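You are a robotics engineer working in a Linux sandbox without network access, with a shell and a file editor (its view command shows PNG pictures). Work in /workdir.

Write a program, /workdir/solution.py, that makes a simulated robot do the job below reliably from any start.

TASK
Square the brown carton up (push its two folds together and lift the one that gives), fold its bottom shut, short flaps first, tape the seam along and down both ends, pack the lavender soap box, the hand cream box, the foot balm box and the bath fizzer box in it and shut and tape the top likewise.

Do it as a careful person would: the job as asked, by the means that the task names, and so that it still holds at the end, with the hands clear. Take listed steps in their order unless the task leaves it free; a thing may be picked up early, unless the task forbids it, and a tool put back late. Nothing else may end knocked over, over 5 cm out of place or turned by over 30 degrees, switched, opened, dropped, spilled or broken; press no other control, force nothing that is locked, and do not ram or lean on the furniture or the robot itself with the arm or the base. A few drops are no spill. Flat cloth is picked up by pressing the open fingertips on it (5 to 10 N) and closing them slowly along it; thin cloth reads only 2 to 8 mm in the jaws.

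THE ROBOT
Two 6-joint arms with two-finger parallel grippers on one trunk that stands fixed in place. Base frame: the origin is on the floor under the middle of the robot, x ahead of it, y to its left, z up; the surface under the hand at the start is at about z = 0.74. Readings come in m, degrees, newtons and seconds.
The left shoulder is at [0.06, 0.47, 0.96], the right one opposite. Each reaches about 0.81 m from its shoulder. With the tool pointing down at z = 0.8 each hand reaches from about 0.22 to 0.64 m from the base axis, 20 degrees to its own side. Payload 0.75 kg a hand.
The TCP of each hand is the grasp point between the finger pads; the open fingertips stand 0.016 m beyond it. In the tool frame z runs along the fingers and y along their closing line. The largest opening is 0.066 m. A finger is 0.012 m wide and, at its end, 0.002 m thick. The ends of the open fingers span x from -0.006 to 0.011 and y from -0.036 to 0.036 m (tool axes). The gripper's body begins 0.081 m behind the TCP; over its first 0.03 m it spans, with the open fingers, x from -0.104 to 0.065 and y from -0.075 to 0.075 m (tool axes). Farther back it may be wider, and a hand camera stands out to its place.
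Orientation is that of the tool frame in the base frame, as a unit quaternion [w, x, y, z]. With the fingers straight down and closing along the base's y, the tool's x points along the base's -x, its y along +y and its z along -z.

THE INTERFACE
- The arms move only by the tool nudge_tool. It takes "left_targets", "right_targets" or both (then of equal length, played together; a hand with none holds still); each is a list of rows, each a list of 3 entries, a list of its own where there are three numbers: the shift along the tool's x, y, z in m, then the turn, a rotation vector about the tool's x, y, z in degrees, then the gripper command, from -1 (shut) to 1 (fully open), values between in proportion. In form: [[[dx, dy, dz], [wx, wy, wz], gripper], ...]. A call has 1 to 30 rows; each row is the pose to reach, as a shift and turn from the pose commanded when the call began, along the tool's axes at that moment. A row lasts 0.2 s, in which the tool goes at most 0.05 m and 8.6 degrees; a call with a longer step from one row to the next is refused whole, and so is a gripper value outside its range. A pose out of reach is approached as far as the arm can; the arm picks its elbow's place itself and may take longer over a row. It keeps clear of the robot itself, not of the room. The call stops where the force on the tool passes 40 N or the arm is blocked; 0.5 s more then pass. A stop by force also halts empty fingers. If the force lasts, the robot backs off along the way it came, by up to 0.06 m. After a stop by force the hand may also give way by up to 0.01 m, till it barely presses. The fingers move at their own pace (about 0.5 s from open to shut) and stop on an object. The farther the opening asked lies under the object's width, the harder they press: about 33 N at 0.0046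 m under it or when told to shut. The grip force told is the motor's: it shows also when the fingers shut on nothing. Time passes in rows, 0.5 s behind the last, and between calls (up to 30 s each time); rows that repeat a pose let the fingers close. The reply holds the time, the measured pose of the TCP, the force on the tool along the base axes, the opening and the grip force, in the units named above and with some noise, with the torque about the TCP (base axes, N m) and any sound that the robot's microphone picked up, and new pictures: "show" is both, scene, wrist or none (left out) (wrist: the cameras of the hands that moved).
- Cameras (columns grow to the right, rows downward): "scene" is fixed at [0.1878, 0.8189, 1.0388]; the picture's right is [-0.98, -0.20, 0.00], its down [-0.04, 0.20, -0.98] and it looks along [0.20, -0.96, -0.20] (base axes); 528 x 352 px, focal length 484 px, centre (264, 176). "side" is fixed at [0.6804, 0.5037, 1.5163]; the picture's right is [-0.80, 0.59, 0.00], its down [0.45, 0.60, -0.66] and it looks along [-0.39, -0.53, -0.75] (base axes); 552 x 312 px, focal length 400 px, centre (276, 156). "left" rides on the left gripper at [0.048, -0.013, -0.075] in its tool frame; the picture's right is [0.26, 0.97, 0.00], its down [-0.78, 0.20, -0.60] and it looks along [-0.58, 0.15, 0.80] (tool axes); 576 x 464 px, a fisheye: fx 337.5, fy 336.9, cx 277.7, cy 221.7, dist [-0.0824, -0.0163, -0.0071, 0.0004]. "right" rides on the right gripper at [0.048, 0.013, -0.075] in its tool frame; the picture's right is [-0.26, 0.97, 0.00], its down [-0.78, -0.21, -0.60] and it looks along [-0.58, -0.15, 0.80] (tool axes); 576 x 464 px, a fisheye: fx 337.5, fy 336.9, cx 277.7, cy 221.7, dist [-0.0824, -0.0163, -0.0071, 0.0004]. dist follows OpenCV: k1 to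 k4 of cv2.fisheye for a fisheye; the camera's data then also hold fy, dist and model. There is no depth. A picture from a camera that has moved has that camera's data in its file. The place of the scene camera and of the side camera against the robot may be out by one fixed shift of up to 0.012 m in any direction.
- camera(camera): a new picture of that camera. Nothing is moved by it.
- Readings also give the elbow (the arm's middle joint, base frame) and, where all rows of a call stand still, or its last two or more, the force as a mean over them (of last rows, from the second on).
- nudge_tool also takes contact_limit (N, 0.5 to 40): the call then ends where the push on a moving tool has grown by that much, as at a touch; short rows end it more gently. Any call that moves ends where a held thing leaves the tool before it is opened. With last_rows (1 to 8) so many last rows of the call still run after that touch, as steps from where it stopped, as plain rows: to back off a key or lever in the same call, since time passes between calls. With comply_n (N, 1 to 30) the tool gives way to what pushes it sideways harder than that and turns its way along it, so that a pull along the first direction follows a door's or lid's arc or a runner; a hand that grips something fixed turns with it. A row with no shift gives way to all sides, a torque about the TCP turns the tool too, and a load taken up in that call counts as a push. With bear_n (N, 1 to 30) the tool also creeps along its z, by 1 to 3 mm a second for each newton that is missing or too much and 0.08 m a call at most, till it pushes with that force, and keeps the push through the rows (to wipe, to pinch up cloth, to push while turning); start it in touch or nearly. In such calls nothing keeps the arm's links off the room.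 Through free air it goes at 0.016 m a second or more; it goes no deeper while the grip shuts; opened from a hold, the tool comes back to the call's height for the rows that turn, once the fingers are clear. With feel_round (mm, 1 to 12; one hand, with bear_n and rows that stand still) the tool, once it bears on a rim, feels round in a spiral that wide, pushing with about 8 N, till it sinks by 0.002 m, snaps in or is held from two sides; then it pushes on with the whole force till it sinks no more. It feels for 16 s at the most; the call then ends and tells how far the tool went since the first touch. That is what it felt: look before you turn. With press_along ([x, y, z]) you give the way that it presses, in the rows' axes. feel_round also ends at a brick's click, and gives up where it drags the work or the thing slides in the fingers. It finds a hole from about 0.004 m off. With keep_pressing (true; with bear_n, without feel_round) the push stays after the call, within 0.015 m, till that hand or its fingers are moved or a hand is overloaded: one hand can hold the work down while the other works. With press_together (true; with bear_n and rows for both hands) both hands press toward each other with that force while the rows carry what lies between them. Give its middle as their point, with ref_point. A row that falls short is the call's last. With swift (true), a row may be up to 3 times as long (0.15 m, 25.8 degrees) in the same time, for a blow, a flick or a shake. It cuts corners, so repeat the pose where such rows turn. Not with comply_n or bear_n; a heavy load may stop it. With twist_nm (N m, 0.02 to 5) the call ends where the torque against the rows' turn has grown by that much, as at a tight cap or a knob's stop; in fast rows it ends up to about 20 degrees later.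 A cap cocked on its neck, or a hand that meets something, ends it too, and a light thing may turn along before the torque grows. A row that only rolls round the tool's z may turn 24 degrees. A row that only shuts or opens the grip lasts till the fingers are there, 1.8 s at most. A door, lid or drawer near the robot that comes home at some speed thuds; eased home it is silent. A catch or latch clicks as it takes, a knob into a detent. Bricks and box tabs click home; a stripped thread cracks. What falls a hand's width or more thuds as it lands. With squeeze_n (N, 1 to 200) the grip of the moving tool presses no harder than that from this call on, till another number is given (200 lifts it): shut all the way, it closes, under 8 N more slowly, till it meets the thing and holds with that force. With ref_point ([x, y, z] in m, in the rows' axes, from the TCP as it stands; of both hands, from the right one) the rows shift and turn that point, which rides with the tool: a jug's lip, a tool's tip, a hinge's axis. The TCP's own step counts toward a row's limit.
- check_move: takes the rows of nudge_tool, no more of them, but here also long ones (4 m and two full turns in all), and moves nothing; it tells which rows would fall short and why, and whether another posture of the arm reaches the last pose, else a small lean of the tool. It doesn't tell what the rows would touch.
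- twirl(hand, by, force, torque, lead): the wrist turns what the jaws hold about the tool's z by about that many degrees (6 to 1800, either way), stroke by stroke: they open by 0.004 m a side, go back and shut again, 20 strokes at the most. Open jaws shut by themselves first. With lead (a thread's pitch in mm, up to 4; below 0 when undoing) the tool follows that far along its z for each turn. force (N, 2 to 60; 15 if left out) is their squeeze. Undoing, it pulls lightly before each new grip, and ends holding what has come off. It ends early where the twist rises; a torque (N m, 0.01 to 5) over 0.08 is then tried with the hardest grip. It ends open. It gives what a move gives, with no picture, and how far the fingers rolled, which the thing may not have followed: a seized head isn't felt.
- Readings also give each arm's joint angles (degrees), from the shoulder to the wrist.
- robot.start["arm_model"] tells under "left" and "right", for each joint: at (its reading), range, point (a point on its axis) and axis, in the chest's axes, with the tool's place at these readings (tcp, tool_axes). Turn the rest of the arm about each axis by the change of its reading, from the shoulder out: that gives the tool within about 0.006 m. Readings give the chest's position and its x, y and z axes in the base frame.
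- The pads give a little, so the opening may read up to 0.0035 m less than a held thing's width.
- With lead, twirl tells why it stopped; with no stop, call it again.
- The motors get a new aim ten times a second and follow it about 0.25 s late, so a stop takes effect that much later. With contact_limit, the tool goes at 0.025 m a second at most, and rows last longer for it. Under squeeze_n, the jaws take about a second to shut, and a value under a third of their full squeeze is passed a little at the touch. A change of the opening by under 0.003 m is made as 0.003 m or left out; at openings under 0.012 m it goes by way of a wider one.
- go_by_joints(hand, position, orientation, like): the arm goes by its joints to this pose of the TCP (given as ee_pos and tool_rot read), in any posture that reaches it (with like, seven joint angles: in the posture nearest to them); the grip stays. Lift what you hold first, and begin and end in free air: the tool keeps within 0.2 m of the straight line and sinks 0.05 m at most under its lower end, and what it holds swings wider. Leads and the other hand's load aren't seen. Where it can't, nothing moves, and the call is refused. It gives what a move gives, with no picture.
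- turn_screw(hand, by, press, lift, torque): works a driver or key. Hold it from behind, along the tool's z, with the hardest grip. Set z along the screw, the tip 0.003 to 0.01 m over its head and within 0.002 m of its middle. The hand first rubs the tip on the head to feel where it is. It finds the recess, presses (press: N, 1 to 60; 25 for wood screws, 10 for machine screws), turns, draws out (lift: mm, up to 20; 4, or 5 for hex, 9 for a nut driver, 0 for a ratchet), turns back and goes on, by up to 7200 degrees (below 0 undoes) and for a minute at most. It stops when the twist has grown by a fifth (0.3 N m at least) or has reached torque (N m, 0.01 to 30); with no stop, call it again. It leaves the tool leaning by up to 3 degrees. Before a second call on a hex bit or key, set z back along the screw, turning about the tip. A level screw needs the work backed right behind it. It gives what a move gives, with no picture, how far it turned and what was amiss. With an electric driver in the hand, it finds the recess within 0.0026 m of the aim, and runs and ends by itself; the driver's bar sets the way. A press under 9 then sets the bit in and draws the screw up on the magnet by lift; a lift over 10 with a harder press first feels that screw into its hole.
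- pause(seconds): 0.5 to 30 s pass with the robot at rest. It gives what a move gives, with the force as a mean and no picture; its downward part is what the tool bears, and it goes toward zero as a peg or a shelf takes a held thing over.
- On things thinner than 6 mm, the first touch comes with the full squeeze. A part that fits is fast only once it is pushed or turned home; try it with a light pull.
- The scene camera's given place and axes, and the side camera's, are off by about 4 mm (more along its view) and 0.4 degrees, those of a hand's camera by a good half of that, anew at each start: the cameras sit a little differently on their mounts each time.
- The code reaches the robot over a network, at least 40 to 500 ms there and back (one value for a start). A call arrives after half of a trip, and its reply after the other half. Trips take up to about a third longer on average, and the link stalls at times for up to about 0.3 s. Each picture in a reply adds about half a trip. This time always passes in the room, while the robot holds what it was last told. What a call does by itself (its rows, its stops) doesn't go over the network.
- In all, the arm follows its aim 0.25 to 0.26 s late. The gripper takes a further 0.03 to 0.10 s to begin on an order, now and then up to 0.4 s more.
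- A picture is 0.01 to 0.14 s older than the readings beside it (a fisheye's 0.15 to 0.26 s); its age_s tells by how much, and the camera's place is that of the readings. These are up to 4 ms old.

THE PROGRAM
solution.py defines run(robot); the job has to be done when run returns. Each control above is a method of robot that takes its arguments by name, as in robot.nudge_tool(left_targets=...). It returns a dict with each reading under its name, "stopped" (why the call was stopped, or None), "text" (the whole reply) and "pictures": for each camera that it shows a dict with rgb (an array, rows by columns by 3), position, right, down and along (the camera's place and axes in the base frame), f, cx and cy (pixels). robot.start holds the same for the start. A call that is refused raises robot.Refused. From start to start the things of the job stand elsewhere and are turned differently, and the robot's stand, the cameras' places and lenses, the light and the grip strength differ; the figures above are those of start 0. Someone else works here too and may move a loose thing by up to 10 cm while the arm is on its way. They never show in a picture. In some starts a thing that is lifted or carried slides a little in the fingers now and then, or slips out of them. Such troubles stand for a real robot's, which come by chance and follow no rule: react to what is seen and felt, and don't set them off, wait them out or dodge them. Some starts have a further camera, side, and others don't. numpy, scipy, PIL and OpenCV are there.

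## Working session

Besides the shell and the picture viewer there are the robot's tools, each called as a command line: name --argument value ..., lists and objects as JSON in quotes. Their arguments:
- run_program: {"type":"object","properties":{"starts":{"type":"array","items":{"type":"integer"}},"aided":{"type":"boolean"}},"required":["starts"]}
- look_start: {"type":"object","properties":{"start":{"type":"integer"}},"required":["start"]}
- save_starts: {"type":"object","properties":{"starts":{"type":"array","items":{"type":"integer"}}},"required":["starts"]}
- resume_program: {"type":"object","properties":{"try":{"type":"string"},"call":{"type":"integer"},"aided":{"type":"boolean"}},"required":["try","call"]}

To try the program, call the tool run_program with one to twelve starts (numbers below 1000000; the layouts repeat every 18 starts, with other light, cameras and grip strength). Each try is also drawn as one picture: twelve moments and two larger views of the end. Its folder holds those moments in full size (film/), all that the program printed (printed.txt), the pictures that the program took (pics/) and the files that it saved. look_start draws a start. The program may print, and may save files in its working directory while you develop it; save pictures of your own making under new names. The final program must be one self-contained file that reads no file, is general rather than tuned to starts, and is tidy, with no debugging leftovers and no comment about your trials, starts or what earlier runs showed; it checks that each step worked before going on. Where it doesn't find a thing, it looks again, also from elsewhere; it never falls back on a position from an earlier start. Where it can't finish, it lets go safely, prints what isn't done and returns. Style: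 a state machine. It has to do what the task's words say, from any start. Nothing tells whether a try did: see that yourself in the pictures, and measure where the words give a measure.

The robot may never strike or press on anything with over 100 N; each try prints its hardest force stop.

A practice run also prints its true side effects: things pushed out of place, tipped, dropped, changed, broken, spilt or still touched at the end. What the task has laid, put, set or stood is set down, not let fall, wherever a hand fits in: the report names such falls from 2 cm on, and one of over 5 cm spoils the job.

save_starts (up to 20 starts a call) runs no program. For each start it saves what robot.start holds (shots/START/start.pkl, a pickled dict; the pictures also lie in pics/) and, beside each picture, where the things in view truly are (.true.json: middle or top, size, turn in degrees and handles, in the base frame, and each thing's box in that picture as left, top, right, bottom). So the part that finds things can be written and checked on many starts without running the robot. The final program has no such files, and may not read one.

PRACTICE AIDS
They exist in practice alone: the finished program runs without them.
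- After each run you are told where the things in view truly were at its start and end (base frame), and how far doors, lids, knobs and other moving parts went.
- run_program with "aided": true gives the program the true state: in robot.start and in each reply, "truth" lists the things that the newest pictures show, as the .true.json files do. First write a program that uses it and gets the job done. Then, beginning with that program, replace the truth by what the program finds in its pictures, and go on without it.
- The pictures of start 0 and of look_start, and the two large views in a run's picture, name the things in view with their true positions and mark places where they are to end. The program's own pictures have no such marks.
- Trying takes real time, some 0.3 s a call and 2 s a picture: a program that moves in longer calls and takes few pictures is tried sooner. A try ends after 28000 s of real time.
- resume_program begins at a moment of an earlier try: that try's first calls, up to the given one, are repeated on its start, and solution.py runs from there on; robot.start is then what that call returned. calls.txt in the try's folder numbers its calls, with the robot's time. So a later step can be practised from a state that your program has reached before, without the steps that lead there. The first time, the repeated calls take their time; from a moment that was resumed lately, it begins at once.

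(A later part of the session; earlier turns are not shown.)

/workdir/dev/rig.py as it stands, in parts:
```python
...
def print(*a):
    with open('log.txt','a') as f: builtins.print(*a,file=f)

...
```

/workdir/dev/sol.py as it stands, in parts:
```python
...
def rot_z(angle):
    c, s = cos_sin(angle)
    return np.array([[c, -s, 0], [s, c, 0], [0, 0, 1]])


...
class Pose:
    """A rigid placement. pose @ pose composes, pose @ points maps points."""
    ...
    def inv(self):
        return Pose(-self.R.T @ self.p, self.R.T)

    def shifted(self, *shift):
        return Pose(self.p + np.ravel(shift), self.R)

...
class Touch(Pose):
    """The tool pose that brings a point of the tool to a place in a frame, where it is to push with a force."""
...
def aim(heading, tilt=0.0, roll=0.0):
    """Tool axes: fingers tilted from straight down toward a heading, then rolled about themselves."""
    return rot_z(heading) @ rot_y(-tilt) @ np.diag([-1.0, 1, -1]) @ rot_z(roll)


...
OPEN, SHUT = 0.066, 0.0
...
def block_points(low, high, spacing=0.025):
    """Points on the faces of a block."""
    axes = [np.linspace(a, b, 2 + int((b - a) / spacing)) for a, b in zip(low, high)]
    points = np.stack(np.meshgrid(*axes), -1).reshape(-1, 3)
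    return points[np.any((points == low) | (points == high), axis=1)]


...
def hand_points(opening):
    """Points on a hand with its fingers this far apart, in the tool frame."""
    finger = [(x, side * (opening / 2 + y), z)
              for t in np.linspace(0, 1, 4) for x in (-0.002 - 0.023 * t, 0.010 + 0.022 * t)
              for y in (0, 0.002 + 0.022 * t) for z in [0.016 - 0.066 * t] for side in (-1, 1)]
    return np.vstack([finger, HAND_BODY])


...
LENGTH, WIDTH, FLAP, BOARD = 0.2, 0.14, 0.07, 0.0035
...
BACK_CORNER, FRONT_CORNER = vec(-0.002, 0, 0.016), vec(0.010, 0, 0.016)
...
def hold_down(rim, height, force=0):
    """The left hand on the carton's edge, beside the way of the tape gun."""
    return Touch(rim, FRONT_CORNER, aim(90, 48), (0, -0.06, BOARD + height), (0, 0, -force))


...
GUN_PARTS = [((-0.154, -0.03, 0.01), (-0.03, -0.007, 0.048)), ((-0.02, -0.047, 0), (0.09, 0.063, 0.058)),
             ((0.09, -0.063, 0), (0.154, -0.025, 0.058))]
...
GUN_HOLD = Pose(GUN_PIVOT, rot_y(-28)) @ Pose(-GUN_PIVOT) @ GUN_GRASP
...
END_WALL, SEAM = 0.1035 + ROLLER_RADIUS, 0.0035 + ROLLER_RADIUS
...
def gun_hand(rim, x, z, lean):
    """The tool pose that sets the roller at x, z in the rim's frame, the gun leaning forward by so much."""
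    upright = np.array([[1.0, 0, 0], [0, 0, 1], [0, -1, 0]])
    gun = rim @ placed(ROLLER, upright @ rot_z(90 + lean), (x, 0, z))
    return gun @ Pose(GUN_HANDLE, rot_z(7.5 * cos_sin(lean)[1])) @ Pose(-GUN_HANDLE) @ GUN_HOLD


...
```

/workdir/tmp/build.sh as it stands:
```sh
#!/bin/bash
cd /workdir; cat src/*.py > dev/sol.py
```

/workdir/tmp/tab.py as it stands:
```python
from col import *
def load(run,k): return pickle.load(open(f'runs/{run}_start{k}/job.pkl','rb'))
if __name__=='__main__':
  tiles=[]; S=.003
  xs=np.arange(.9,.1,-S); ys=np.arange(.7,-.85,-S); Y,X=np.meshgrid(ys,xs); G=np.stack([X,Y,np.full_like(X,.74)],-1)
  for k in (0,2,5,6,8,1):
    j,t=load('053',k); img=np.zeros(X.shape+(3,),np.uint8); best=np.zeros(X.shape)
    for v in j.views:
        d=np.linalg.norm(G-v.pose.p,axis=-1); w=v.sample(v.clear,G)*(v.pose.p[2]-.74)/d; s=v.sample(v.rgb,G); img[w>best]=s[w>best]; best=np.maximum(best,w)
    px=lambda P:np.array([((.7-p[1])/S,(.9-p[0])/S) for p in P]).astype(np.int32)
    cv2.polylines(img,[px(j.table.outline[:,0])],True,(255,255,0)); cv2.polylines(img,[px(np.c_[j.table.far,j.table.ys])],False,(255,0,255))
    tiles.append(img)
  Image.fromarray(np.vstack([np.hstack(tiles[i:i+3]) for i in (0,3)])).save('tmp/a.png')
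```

```bash
cd /workdir; for f in e31 e32 e33 e34 e35 e36; do echo "------ $f"; cat dev/$f.py; done
```

```text
------ e31
from lab import *
TIP=vec(-.002,0,.016)
def run(robot):
    s,label=begin(robot); truth_things(s); s.robot.verbose=False
    box=s.box; s.things['carton']=[Block(box,(-.104,-.074,-.054),(.104,.074,.121))]
    corners=np.array([(x,0,z) for x in (-.1035,.1035) for z in (-.054,.121)])
    Z0=-.008; sense=1 if (box.R@rot_y(90))[0,2]<0 else -1
    axis=box@vec(0,0,Z0); side=np.sign(box.R[1,1])
    def turned(a,lift):
        R=box.R@rot_y(sense*a); p=axis-R@vec(0,0,Z0); return Pose((*p[:2],TABLE-(corners@R.T)[:,2].min()+lift),R)
    n=side*box.R[:,1]; head=np.degrees(np.arctan2(-n[1],-n[0]))
    def hand(h,a,lift,gap=0,f=0):
        b=turned(a,lift)
        if h=='left': return s.left.pushing(placed(TIP,aim(head,42,0),b@vec(0,side*(.0735+gap),Z0)),-f*n,TIP)
        R=np.array([(0,0,-1),(0,0,0),(0,side,0)],float).T; R[:,1]=np.cross(R[:,2],R[:,0])
        return s.right.pushing(b@placed(TIP,R@rot_y(np.interp(a,(0,60,180),(5,5,35))),vec(0,-side*(.0735+gap),Z0)),f*n,TIP)
    angles=range(0,181,10)
    log([hand('right',a,0).R[:,2] for a in (0,90,180)])
    s.grip('left',SHUT,1); s.grip('right',OPEN,1)
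    for h in HANDS: s.go(h,[hand(h,0,0,.03)]+[hand(h,a,.015) for a in angles]); log(s.arms[h].q)
    s.settle(*HANDS); F=8
    def both(way,**k): s.move(*[[hand(h,*w) for w in way] for h in HANDS],**k)
    both([(0,0,0,0),(0,0,0,F)],speed=.03,hold=1); st(s,'squeezed')
    for part in (angles[:1],angles[1:5],angles[5:10],angles[10:14],angles[14:]):
        both([(a,.02,0,F) for a in part],speed=.08,turn=25); st(s); b=turned(part[-1],.02); t=truth_box(s,cams=('scene',),expect=b)
        log('    off',(b.inv()@t).p*1e3,to_rotvec((b.inv()@t).R),s.right.q)
    both([(180,-.002,0,F)],speed=.04,hold=1); st(s,'down'); both([(180,0,.04,0)],speed=.05); s.box=truth_box(s,expect=turned(180,0)); snap(s,'pack')
------ e32
from lab import *
TIP=vec(-.002,0,.016)
def rim_of(box,yaw_near=180):
    yaw=box.yaw if abs(wrap(box.yaw-yaw_near))<90 else box.yaw+180
    return Pose((*box.p[:2],.8445),rot_z(yaw))
def solid(U): return [Block(U,(-.104,-.074,-.2),(.104,.074,.071))]
def run(robot):
    s,label=begin(robot); truth_things(s)
    U=rim_of(s.box); s.things['carton']=solid(U)
    s.move(left=[s.left.target.shifted(0,.02,.1),s.left.target.shifted(0,.1,.2)],right=s.right.target.shifted(0,-.02,.1),opening=.04)
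    hold=Pose((0,.0717,.06),aim(180,15,0)); G=Pose((.335,-.03,.8445),rot_z(180))
    way=[U.toward(G,t).shifted(0,0,.008*(0<t<1)) for t in np.linspace(0,1,5)]
    s.go('right',[U@hold@Pose((0,0,-.05))]+[b@hold for b in way]); s.settle('right')
    s.move(right=U@hold,speed=.05); s.grip('right',SHUT,4); s.move(right=[b@hold for b in way],speed=.08,hold=1)
    s.grip('right',.04,3); s.move(right=s.right.target@Pose((0,0,-.06)),speed=.06); U=rim_of(truth_box(s,expect=G)); s.things['carton']=solid(U)
    def spread(h,th,r=.05,off=0.,f=0):
        sd=-1 if h=='left' else 1; c,sn=cos_sin(th)
        n=vec(0,sd*c,-sn)
        return s.arms[h].pushing(placed(TIP+(.012*np.clip((th-90)/30,0,1),0,0),aim(U.yaw-sd*90,15,180),U@(vec(0,sd*(.07+r*sn),r*c)-(.001+off)*n)),f*U.R@n)
    def both(way,**k): s.move(*[[spread(h,*w) for w in way] for h in HANDS],**k)
    s.move(right=s.right.target.shifted(0,-.1,.03),opening=OPEN); s.grip('left',OPEN,1)
    for h in HANDS: s.go(h,[spread(h,0,.105,.012),spread(h,0),spread(h,90),spread(h,150)]); log(h,s.arms[h].q)
    s.settle(*HANDS)
    def T(tag): st(s,tag); truth_box(s,cams=('side',),expect=U)
    both([(0,.05,.012)],speed=.04); T('in')
    both([(t,.05,0,t/30) for t in (10,30,50,70,90)],speed=.05); T('90')
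    both([(t,.05,0,4) for t in (105,120)],speed=.05); T('120')
    both([(t,.05,0,0) for t in (100,80,60,40)],speed=.06); T('back')
    both([(t,.05,0,4) for t in (60,80,100,120,135,150)],speed=.05); T('150')
    both([(t,.05,0,0) for t in (130,110,90,70,50)],speed=.06); s.move(*[s.arms[h].target.shifted(0,0,.08) for h in HANDS]); 
    s.box=truth_box(s,expect=U); snap(s,'boxes')
------ e33
from lab import *
from e32 import rim_of
FLOOR=-.0955
# name: size, place x, y, yaw, lean about length, lean about closing axis, grip depth
ITEMS={'hand cream box':((.115,.036,.034),0,-.044,0,17,10,.012),'lavender soap box':((.082,.054,.03),-.056,.02,90,-21,7,.015),
       'foot balm box':((.072,.044,.028),.056,.021,90,21,7,.015),'bath fizzer box':((.052,.052,.05),.0025,.021,90,0,7,.016)}
def grasp(n): 
    size,*_,mu,d=ITEMS[n]; return placed(FINGERTIP,aim(0)@rot_y(-mu),(0,0,size[2]/2-d))
def seat(n,gap=.003):
    size,x,y,yaw,lam,*_=ITEMS[n]; c,sn=cos_sin(lam); R=rot_z(yaw)@rot_x(-lam)
    edge=np.sign(lam)*size[1]/2
    return placed((0,edge,-size[2]/2),R,vec(x,y,FLOOR+gap)+rot_z(yaw)@vec(0,edge,0))
def open_carton(U,a=-78):
    B=[Block(U,(sx*.1-.002,-.074,-.11),(sx*.1+.002,.074,.067)) for sx in (-1,1)]
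    for k in (0,180):
        W=U@Pose(R=rot_z(k)); B+=[Block(W,(-.1,.068,-.11),(.1,.0735,.0035)),Block(W@Pose((0,.07,0),rot_x(a)),(-.1,-.002,0),(.1,.0035,.07))]
    return B
if __name__=='__main__':
    body=np.vstack([block_points(*c,.002) for c in (((-0.017, -0.075, -0.1), (0.026, 0.075, -0.07)), ((0.03, -0.022, -0.085), (0.065, 0.022, -0.065)),((-0.104, -0.03, -0.125), (-0.05, 0.03, -0.083)), ((-0.035, -0.035, -0.2), (0.035, 0.035, -0.1)))])
    B=open_carton(Pose()); done=[]
    for n,(size,x,y,yaw,*_) in ITEMS.items():
        T=seat(n)@grasp(n); pts=np.vstack([body,hand_points(size[1]+.01)]); h=np.array(size)/2
        print(n,T.p,'hand',[round(1e3*min(b.distance(T.shifted(0,0,z)@pts) for z in (0,.02,.04,.06,.08))) for b in B+done],'box',[round(1e3*min(b.distance(seat(n).shifted(0,0,z)@block_points(-h,h,.002)) for z in (0,.02,.05,.09))) for b in B+done])
        done.append(Block(Pose((x,y,FLOOR+h[2]),rot_z(yaw)),-h,h))
def run(robot):
    s,label=begin(robot); truth_things(s); l=s.left
    U=rim_of(s.box,0); s.things['carton']=open_carton(U)
    hold=Pose((-.1017,0,.057),aim(-90,20,0)); G=Pose((.31,-.01,.8445),rot_z(20)); s.go('right',Pose((.33,-.3,1.02),aim(0))); s.grip('left',.04,1)
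    way=[U.toward(G,t).shifted(0,0,.008*(0<t<1)) for t in np.linspace(0,1,4)]
    s.go('left',[U@hold@Pose((0,0,-.05))]+[b@hold for b in way]); s.settle('left')
    s.move(left=U@hold,speed=.05); s.grip('left',SHUT,4); s.move(left=[b@hold for b in way],speed=.08,hold=1)
    s.grip('left',.04,3); s.move(left=s.left.target@Pose((0,0,-.06)),speed=.06); U=rim_of(truth_box(s,expect=G,cams=('side',)),180)
    s.things['carton']=open_carton(U)+[Block(U,(-.104,-.074,-.2),(.104,.074,0))]
    for n in ITEMS:
        t=s.robot.truth[n]; size=ITEMS[n][0]; opts=[]
        for k in range(0,360,90 if 'fizz' in n else 180):
            T=Pose(np.array(t['centre'])+(.005,-.0116,0),rot_z(t['yaw']+k))@grasp(n); q=best_posture(l,[T.shifted(0,0,.06),T])
            if q is not None: opts.append((abs(q[5]-l.solve(U@seat(n)@grasp(n))[5])+999*(s.space('left',n).room(l.solve(T,q))<.008),T))
        T=min(opts,key=lambda o:o[0])[1]; s.grip('left',OPEN,1)
        s.go('left',[T.shifted(0,0,.05),T]); s.settle('left'); keep(s.look('left'),'hover_'+n.split()[1]); s.move(left=T,speed=.05); s.settle('left'); s.grip('left',SHUT,7,squeeze_n=12); st(s,'gripped')
        del s.things[n]; h=np.array(size)/2; l.load=grasp(n).inv()@block_points(-h,h)
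        s.move(left=T.shifted(0,0,.08),speed=.08,hold=2); keep(s.look('left'),'held_'+n.split()[1]); P=U@seat(n)@grasp(n); q=best_posture(l,[P.shifted(0,0,.135),P])
        s.go('left',[P.shifted(0,0,.135),P]); s.move(left=P.shifted(0,0,.02),speed=.06); st(s,'above'); s.settle('left',within=.003)
        s.move(left=P,speed=.03,hold=1); st(s,'down'); s.settle('left',within=.003); st(s,'settled'); s.grip('left',size[1]+.008,3); l.load=np.zeros((0,3))
        s.move(left=P.shifted(0,0,.13),speed=.08); s.wait(); keep(s.look('left'),'in_'+n.split()[1]); t=s.robot.truth[n]; log(n,1e3*(U.inv()@(np.array(t['centre'])+(-.003,-.008,0))),t['yaw'],t['tilt'])
        U=rim_of(truth_box(s,cams=('side',),expect=U),180)
    s.box=truth_box(s,expect=U); snap(s,'packed'); import e34; e34.close(s)
------ e34
from lab import *
from e32 import rim_of
from e33 import open_carton
TIP=vec(-.002,0,.016)
def run(robot):
    s,label=begin(robot); truth_things(s); close(s)
def close(s):
    U=rim_of(s.box,180); s.things['carton']=open_carton(U); s.left.trim=np.zeros(6)
    hold=Pose((.1017,0,.057),aim(90,20,0)); G=Pose((.345,-.06,.8445),rot_z(158)); s.grip('left',.04,1,squeeze_n=200)
    way=[U.toward(G,t).shifted(0,0,.002) for t in np.linspace(0,1,5)]
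    s.go('left',[U@hold@Pose((0,0,-.05))]+[b@hold for b in way]); s.settle('left')
    s.move(left=U@hold,speed=.05); s.grip('left',SHUT,4); s.move(left=[b@hold for b in way],speed=.06,turn=20,hold=1); st(s,'dragged')
    s.grip('left',.04,3); s.move(left=s.left.target@Pose((0,0,-.06)),speed=.06); U=rim_of(truth_box(s,expect=G,cams=('side',)),180); s.things['carton']=open_carton(U)
    def T(tag): st(s,tag); truth_box(s,cams=('side',),expect=U)
    def short(h,th,r,w,off=0.,f=0):
        sd=1 if h=='left' else -1; c,sn=cos_sin(th); n=vec(sd*c,0,sn)
        R=max((aim(U.yaw+(180 if sd>0 else 0),np.interp(th,(0,90),(14,5)),k) for k in (90,-90)),key=lambda R:R[:,0]@(SHOULDER[h]-U.p))@rot_y(-15); inner=vec(0,np.sign((R.T@U.R[:,0])[1])*-sd*w/2,.016)
        return s.arms[h].pushing(placed(inner,R,U@(vec(sd*(.1-r*sn),0,-.0035+r*c)+(.0045+off)*n)),-f*U.R@n,inner)
    def both(way,**k): s.move(*[[short(h,*w) for w in way] for h in HANDS],**k)
    for h in HANDS: s.grip(h,.054,1); s.go(h,[short(h,0,.055,.054,.015),short(h,90,.04,.054),short(h,150,.035,.02)]); log(h,s.arms[h].q)
    s.settle(*HANDS)
    both([(t,r,.054,0,f) for t,r,f in ((0,.055,0),(20,.052,2),(45,.048,3),(70,.044,5),(90,.04,6),(110,.038,6))],speed=.05); T('110')
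    for th,w in ((130,.036),(150,.024),(160,.016)):
        both([(th,.036,w,0,7)],opening=w,speed=.02,hold=2,squeeze_n=15); T('th%d'%th)
    s.wait(5)
    both([(130,.036,.054),(90,.04,.054),(50,.05,.054,.02)],opening=.054,speed=.06); s.move(*[s.arms[h].target.shifted(0,0,.04) for h in HANDS]); T('back')
    snap(s,'long')
    def long_(h,th,r,out=0.,f=0):
        sd=-1 if h=='left' else 1; c,sn=cos_sin(th)
        return s.arms[h].pushing(placed(TIP,aim(sd*90+(10 if sd>0 else -10),np.interp(th,(-80,-20),(60,42)),0),U@vec(0,sd*(.07-r*sn+(.0045+out)*c),r*c+(.0045+out)*sn)),-f*U.R@vec(0,sd*c,sn))
    def both(way,**k): s.move(*[[long_(h,*w) for w in way] for h in HANDS],**k)
    for h in HANDS: s.grip(h,SHUT,1,squeeze_n=200); s.go(h,[long_(h,-85,.1,.015),long_(h,-85,.055,.015),long_(h,0,.055),long_(h,90,.045)]); log(h,s.arms[h].q)
    s.settle(*HANDS)
    both([(-85,.055,.015),(-70,.055,.005),(-45,.055,0,1),(-20,.055,0,2)],speed=.05); T('-20')
    both([(0,.055,0,2),(15,.055,0,3),(35,.055,0,3)],speed=.04); T('35')
    both([(60,.05,0,5),(90,.045,0,8)],speed=.05); T('90'); s.wait(5)
    both([(60,.05),(30,.055),(10,.06,.02)],speed=.06); s.move(*[s.arms[h].target.shifted(0,.05*sd,.06) for h,sd in zip(HANDS,(1,-1))]); T('back')
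    s.box=truth_box(s,expect=U); snap(s,'tape')
------ e35
from gunlab import *
from e32 import rim_of
from e33 import open_carton
from e18 import gun_hold
from e19 import GUN_POINTS
from e21 import look_at
TIP=vec(-.002,0,.016); GRIP=vec(-.05,-.018,.029)
class Tp(Taper):
    def gun(t,x,z,psi):
        g=gun_at(t.U@vec(x,0,z),t.U.yaw,psi); sag=7.5*np.sin(np.radians(psi))*t.k
        return g@Pose(GRIP,rot_z(-sag))@Pose(-GRIP)@t.hold
def run(robot):
    s,label=begin(robot); truth_things(s); l,r=s.left,s.right
    U=rim_of(truth_box(s,cams=('side',),expect=Pose((.341,-.056,.79),rot_z(160))),180); s.things['carton']=open_carton(U)[2:]+[Block(U,(-.104,-.074,-.2),(.104,.074,.004))]
    def T(tag): st(s,tag); truth_box(s,cams=('side',),expect=U)
    def long_(h,th,r_,out=0.,f=0):
        sd=-1 if h=='left' else 1; c,sn=cos_sin(th)
        return s.arms[h].pushing(placed(TIP,aim(U.yaw-sd*90+(35 if sd>0 else 0),np.interp(th,(-80,-20),(60,42)),0),U@vec(.05-.005*sd,sd*(.07-r_*sn+(.0045+out)*c),r_*c+(.0045+out)*sn)),-f*U.R@vec(0,sd*c,sn),TIP)
    def both(way,**k): s.move(*[[long_(h,*w[:1],w[1]-(.008 if h=='right' and w[0]>50 else 0),*w[2:]) for w in way] for h in HANDS],**k)
    for h in HANDS: s.grip(h,OPEN if h=='left' else SHUT,1,squeeze_n=200); s.go(h,[long_(h,-85,.1,.015),long_(h,-85,.055,.015),long_(h,0,.055),long_(h,90,.045)]); log(h,s.arms[h].q)
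    s.settle(*HANDS)
    both([(-85,.055,.015),(-70,.055,.005),(-45,.055,0,1),(-20,.055,0,2),(0,.055,0,2),(15,.055,0,3),(35,.055,0,4),(60,.05,0,6),(90,.047,0,8)],speed=.05); T('90')
    R0=aim(U.yaw+90,42,0); F1=vec(-.002,.034*np.sign(-(U.R.T@R0)[0,1]),.016); at=U.inv()@(l.pose@F1); log('finger1',at); at[2]=.0045
    ax=U.R[:,1]
    def twisted(d,lift,f,mid=0): 
        R=rot_z(d)@from_rotvec(lift*ax)@R0; return l.pushing(placed(F1,R,U@at),vec(0,0,-f),TIP if mid else F1)
    sg=1 if (twisted(0,7,0)@(F1*(1,-1,1)))[2]>(twisted(0,0,0)@(F1*(1,-1,1)))[2] else -1
    s.move(left=[twisted(0,7*sg,7),twisted(42,7*sg,7),twisted(42,0,15,1)],turn=20,hold=1); T('twisted'); log(U.inv()@(l.pose@F1),U.inv()@(l.pose@(F1*(1,-1,1))))
    s.move(right=[long_('right',90,.04,.01),long_('right',90,0,.06)],speed=.06); T('alone')
    s.things['carton']=[Block(U,(-.104,-.074,-.2),(.104,.074,.006))]
    G=on_table(.47-.003,-.43-.008,0); t=s.robot.truth['tape gun']; G=on_table(*(np.array(t['centre'])+(-.003,-.008,0))[:2],t['yaw']); grasp,hold=gun_hold(); Tg=G@grasp
    s.grip('right',OPEN,1); s.go('right',[Tg@Pose((0,0,-.08)),Tg]); s.settle('right'); keep(s.look('right'),'gunhover')
    s.move(right=Tg,speed=.05); s.settle('right'); s.grip('right',SHUT,6); st(s,'gripped')
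    s.move(right=Tg.shifted(0,0,.12),speed=.05,hold=2); del s.things['tape gun']; r.load=hold.inv()@GUN_POINTS; s.hold=hold; r.trim=np.zeros(6)
    s.U=U; s.G=G; snap(s,'stroke'); stroke(s)
def stroke(s):
    U=s.U; l,r=s.left,s.right; t=Tp(s,U); t.k=1
    log('sag check',t.gun(0,0,-80).p-(gun_at(U.p,U.yaw,-80)@s.hold).p)
    s.go('right',[t.gun(-.15,-.03,0),t.gun(-.116,-.04,0),t.gun(-.1,.016,-10)]); t.start(-.15,-.03,0,0,0); keep(s.look('right'),'gun0')
    t.run((-.13,-.04,0,0,0),(-.1155,-.04,0,4,0),speed=.02,hold=2); t.S('touch')
    t.run((-.1155,0,0,4,0),*[(-.1035-.012*cos_sin(a)[0],.0035+.012*cos_sin(a)[1],-a/9,4*cos_sin(a)[0],-6*cos_sin(a)[1]) for a in (30,60,90)],speed=.018); t.S('edge')
    t.run((-.035,.0155,-10,0,-6),speed=.03); t.S('top')
    L=lambda z,f=0:l.pushing(placed(TIP,aim(U.yaw+90,48,0),U@vec(0,-.057,.0045+z)),vec(0,0,-f),TIP)
    s.move(left=[l.pose.shifted(0,0,.03),L(.03),L(0,3),L(0,16)],speed=.06,hold=1); t.S('reheld')
    t.run((.104,.0155,-10,0,-6),speed=.03); t.S('end'); snap(s,'end')
    t.run((.13,.014,-10,1,-1),(.131,.005,-50,0,0),(.131,-.014,-72,0,0)); t.S('leaned'); keep(s.look('right'),'gun72')
    t.run((.1155,-.014,-72,-5,0),(.1155,-.004,-72,-5,0),speed=.015); t.S('pressed')
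    t.run((.1155,-.04,-72,-5,-1),speed=.015); t.S('down')
    for psi in (-60,-50,-40,-30):
        t.run((.1155,-.04,psi,-4,0),hold=0); log(psi)
        if 'snap' in s.robot.last['text']: break
    t.run((.14,-.04,psi,0,0)); t.S('off'); t.run((.15,.09,-50,0,0),speed=.06)
    s.move(left=l.pose.shifted(0,.02,.1)); truth_box(s,expect=U)
    Tg=s.G@gun_hold()[0]; s.go('right',[Tg.shifted(0,0,.14),Tg]); s.move(right=Tg,speed=.05,hold=1); s.grip('right',OPEN,3); r.load=np.zeros((0,3)); s.move(right=Tg.shifted(0,0,.1)); snap(s,'done')
    for k,e in enumerate((U@vec(.2,-.08,.08),U@vec(0,-.06,.2))): look_at(s,'left',e,U@vec(.1*(k==0),0,0)); keep(s.look('left'),'tape%d'%k)
    s.go('left',PARKED['left']); look_at(s,'right',U@vec(-.19,.1,.07),U@vec(-.1,0,0)); keep(s.look('right'),'tape2')
------ e36
from lab import *
from e21 import look_at
TIP=vec(-.002,0,.016)
def run(robot):
    s,label=begin(robot); U=s.U; l,r=s.left,s.right; r.load=GUN_LOAD
    G=lambda *a:gun_hand(U,*a)
    s.go('right',[G(-.15,-.03,-3),G(-.116,-.04,-3),G(-.1,.016,-3)]); t=Stroke(s,U,(-.15,-.03,-3,0,0))
    def S(tag,p=True):
        log('#%d'%s.robot.n,tag,'err',np.round(1e3*t.error()),'extra',np.round(t.extra,1),'w %.1f'%(1e3*r.width),np.round(t.q))
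        if p: carton(s,('scene',),tag)
    X,Z,A=vec(1,1,0),vec(0,1,1),vec(1,1,1)
    t.run((-.135,-.04,-3,0,0)); t.correct(A); S('near',0)
    t.run((-END_WALL,-.04,-3,4,0),speed=.02); t.correct(Z); S('touch')
    t.run((-END_WALL,-.015,-3,4,0),speed=.018); t.correct(Z); S('wall',0)
    t.run((-END_WALL,.006,-3,4,0),speed=.018); t.correct(Z); S('edge')
    t.run((-.108,SEAM,-3,2,-1),(-.095,SEAM,-3,1,-5),(-.08,SEAM,-3,1,-7),speed=.018); t.correct(X); S('over')
    for x in (-.045,-.012): t.run((x,SEAM,-3,1,-7)); t.correct(X); S('top',x>-.02)
    t.extra[0]=0; t.run((-.012,SEAM,-3,0,-7))
    L=lambda z,f=0:l.pushing(placed(TIP,aim(U.yaw+90,48,0),U@vec(0,-.057,.0045+z)),vec(0,0,-f),TIP)
    s.move(left=[l.pose,l.pose.shifted(0,0,.06)],speed=.06); S('lifted'); s.move(left=[L(.05),L(0,3),L(0,14)],speed=.06,hold=1); st(s); S('reheld'); keep(s.look('left'),'lgun')
    for x in (.03,.07,.1): t.run((x,SEAM,-3,1,-7)); t.correct(X); S('top',x>.09)
    snap(s,'end')
    t.run((.108,SEAM,-3,1,-3),(.135,SEAM-.003,-3,0,0)); t.extra[0]=0; t.run((.135,.005,50,0,0),(.133,-.014,72,0,0)); t.correct(A); S('leaned'); keep(s.look('left'),'lgun2')
    t.run((END_WALL,-.014,72,-5,0),speed=.015); S('in'); t.run((END_WALL,-.004,72,-5,0),speed=.015); t.correct(Z); S('pressed')
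    t.run((END_WALL,-.02,72,-5,0),speed=.015); t.correct(Z); S('mid',0)
    t.run((END_WALL,-.036,72,-5,0),speed=.015); t.correct(Z); S('down')
    for psi in (60,50,40,30):
        t.run((END_WALL,-.036,psi,-4,0)); log(psi)
        if 'snap' in t.heard: break
    t.run((.14,-.036,psi,0,0)); S('off'); t.run((.14,.05,psi,0,0),speed=.06); t.run((.05,.07,-5,0,0),(-.05,.08,-5,0,0),speed=.06)
    Tg=s.G@GUN_GRASP; s.go('right',[Tg.shifted(0,0,.14),Tg]); s.move(right=Tg,speed=.05,hold=1); s.grip('right',OPEN,3); r.load=np.zeros((0,3)); s.move(right=Tg.shifted(0,0,.1))
    s.move(left=[l.pose,l.pose.shifted(0,.02,.1)]); truth_box(s,expect=U); snap(s,'done')
    for k,e in enumerate((U@vec(.2,-.08,.08),U@vec(0,-.08,.2))): look_at(s,'left',e,U@vec(.1*(k==0),0,0)); keep(s.look('left'),'tape%d'%k)
    s.go('left',PARKED['left']); look_at(s,'right',U@vec(-.19,.1,.07),U@vec(-.1,0,0)); keep(s.look('right'),'tape2')
```

```bash
cd /workdir; cat tmp/col.py | head -30; cat tmp/lay.py; python3 tmp/lay.py 2>&1 | head -60; ls runs | tail -12; ls snaps | wc -l
```

```text
import sys,pickle,json,glob; sys.path.insert(0,'dev'); sys.dont_write_bytecode=True
from sol import *
from PIL import Image
def truth(k):
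    T={}
    for f in glob.glob(f'shots/{k}/pics/*.true.json'):
        t=json.load(open(f)); T.update({x['name']:x for x in (t if isinstance(t,list) else t.get('things',t))})
    return T
def views(k):
    st=pickle.load(open(f'shots/{k}/start.pkl','rb')); out=[]
    for c in HANDS:
        p=st['pictures'][c]; a=Arm(c,st); out.append(View(p,a))
    return out
if __name__=='__main__':
    tiles=[]
    for k in range(18):
        o=[]
        for v in views(k):
            im=cv2.GaussianBlur(v.rgb,(0,0),1).astype(float)[v.clear>0]; t=im.sum(1)+30; r,g,b=im.T
            m=((g-r)/t>.03)&(t>150); c=((r-b)/t>.08)&(g>.68*r)&(r>120)
            o.append('mat %s g-r %s g-b %s | card %s'%(np.median(im[m],0).astype(int),np.round(np.percentile((g-r)[m]/t[m],(5,50,95)),2),np.round(np.median((g-b)[m]/t[m]),2),np.median(im[c],0).astype(int)))
        print(k,*o,sep='  ||  ')
        if k in (0,2,5,9,14,17): tiles.append(np.vstack([v.rgb for v in views(k)]))
    Image.fromarray(np.hstack(tiles)).resize((1728,464)).save('tmp/a.png')
from col import *
for k in range(18):
    T=truth(k); o=[]

    i=T['brown carton inside']; F=on_table(*i['top'][:2],i['yaw'])@Pose((0,.045,0)); c=F@FLAT_MIDDLE
    o.append('flat %.2f %.2f %4d'%(c[0],c[1],F.yaw))
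    for n,t in T.items():
        if 'centre' in t and 'yaw' in t and not any(w in n for w in('brown','box')): o.append('%s %.2f %.2f %4d'%(n.split()[-1][:7],*t['centre'][:2],t['yaw']))
    st=pickle.load(open(f'shots/{k}/start.pkl','rb'))
    print(k,' | '.join(o), 'side' in st['pictures'])
0 flat 0.44 -0.10   -1 | tray 0.38 0.19  146 True
1 flat 0.43 -0.11 -105 True
2 flat 0.31 -0.28  -79 | tray 0.38 0.14 -113 | leaflet 0.68 -0.31  -89 | gun 0.38 -0.59   16 True
3 flat 0.46 -0.19 -103 | tray 0.39 0.19  -85 True
4 flat 0.43 -0.17  -78 | tray 0.49 0.24    6 True
5 flat 0.43 -0.31 -113 | tray 0.43 0.09   37 True
6 flat 0.33 -0.20 -118 | tray 0.39 0.24  172 True
7 flat 0.39 -0.20 -107 | tray 0.41 0.24  -19 | leaflet 0.73 -0.15  -99 True
8 flat 0.53 -0.29  -73 | tray 0.53 0.16  156 True
9 flat 0.36 -0.29  -80 | tray 0.38 0.07  102 | gun 0.45 -0.53    6 True
10 flat 0.38 -0.21  -75 | tray 0.45 0.12   14 True
11 flat 0.44 -0.14 -143 | tray 0.44 0.25   29 True
12 flat 0.46 -0.18  -71 | tray 0.40 0.20   19 True
13 flat 0.40 -0.25 -105 | tray 0.38 0.15  140 | leaflet 0.67 -0.19  -90 True
14 flat 0.35 -0.28 -107 | tray 0.48 0.14   95 True
15 flat 0.41 -0.17  -85 | tray 0.48 0.31   88 True
16 flat 0.38 -0.24  -87 | tray 0.38 0.17 -112 True
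17 flat 0.40 -0.23 -118 | tray 0.38 0.10  159 True
047_start1
048_start1
049_start1
050_start1
051_start1
052_start1
053_start0
053_start1
053_start2
053_start5
053_start6
053_start8
57
```

```bash
cd /workdir; bash tmp/build.sh; cd /workdir && python3 tmp/tab.py && echo ok
```

```text
ok
```

View /workdir/tmp/a.png

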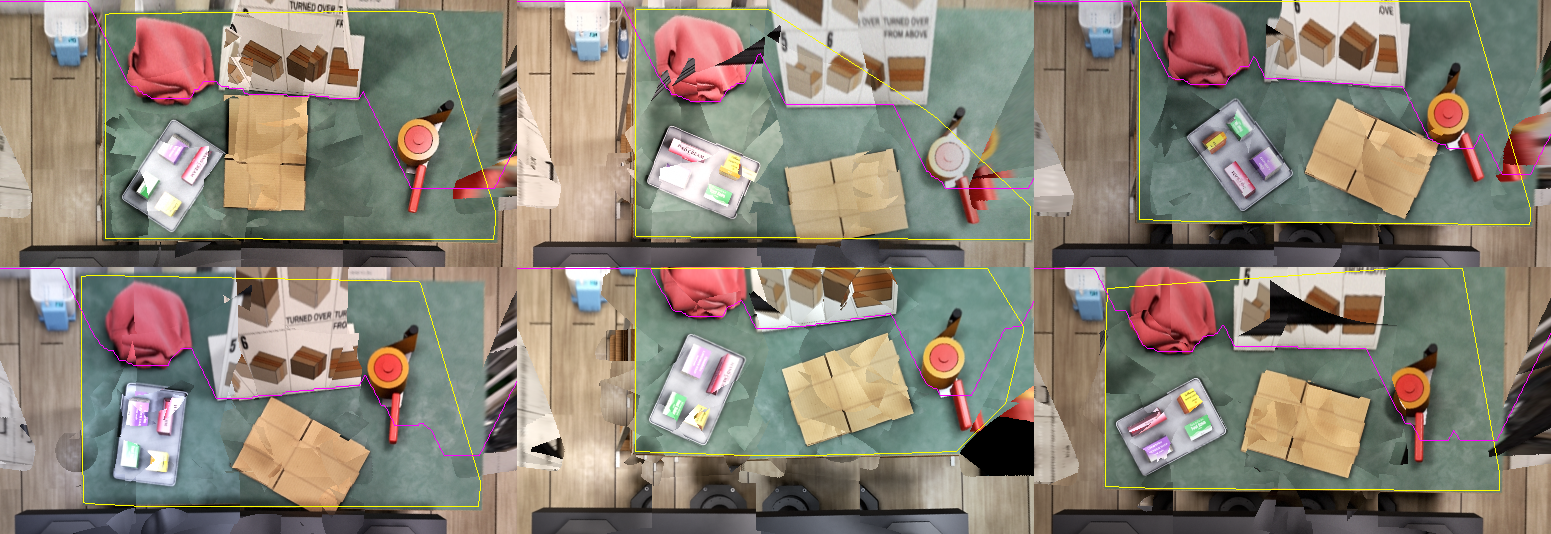

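```bash
cd /workdir; cat > tmp/h1.py <<'EOF'
from col import *
np.set_printoptions(precision=3,suppress=True,linewidth=170)
rim=Pose()
# clearance between left hand at hold_seam and gun + right hand
def hs(x,twist=42):
    R,finger=rot_z(twist)@aim(90,42),FRONT_CORNER+(0,.034,0)
    return Touch(rim,finger,R,(x,-.027,BOARD))
dense=np.vstack([block_points(*c,.006) for c in (((-0.017, -0.075, -0.1), (0.026, 0.075, -0.072)), ((0.03, -0.022, -0.085), (0.065, 0.022, -0.065)),((-0.104, -0.03, -0.125), (-0.05, 0.03, -0.083)), ((-0.035, -0.035, -0.2), (0.035, 0.035, -0.1)))])
L=np.vstack([dense,hand_points(OPEN)])
G=np.vstack([GUN_HOLD.inv()@np.vstack([block_points(*p,.005) for p in GUN_PARTS]),dense])
for px in (.021,.035):
    T=hs(px); print(px,'near finger',T@(FRONT_CORNER+(0,-.034,0)))
    for x in (-.06,-.045,-.03,-.012,0):
        g=gun_hand(rim,x,SEAM,-3)@G; t=cKDTree(g)
        print('  roller',x,'gap',[round(1e3*t.query(T.shifted(0,0,z)@L)[0].min()) for z in (0,.02,.04,.06,.08)],'gun xmax',g[:,0].max().round(3))
T=hold_down(rim,0)
for x in (-.03,0,.03,.07,.12): 
    g=gun_hand(rim,x,SEAM,-3)@G; print(x,round(1e3*cKDTree(g).query(T@L)[0].min()))
g=gun_hand(rim,0,SEAM,-3); print(g.p,g.R)
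EOF
python3 tmp/h1.py
```

```text
0.021 near finger [0.072 0.019 0.003]
  roller -0.06 gap [60, 61, 63, 64, 68] gun xmax -0.029
  roller -0.045 gap [45, 46, 48, 49, 54] gun xmax -0.014
  roller -0.03 gap [30, 31, 33, 34, 41] gun xmax 0.001
  roller -0.012 gap [12, 14, 15, 16, 27] gun xmax 0.019
  roller 0 gap [3, 3, 4, 5, 18] gun xmax 0.031
0.035 near finger [0.086 0.019 0.003]
  roller -0.06 gap [74, 75, 76, 78, 81] gun xmax -0.029
  roller -0.045 gap [59, 60, 62, 63, 67] gun xmax -0.014
  roller -0.03 gap [44, 45, 47, 48, 53] gun xmax 0.001
  roller -0.012 gap [26, 27, 29, 30, 38] gun xmax 0.019
  roller 0 gap [14, 16, 17, 18, 28] gun xmax 0.031
-0.03 23
0 25
0.03 23
0.07 25
0.12 28
[-0.043 -0.008  0.208] [[-0.052 -0.998  0.028]
 [-0.469  0.    -0.883]
 [ 0.881 -0.059 -0.469]]
```

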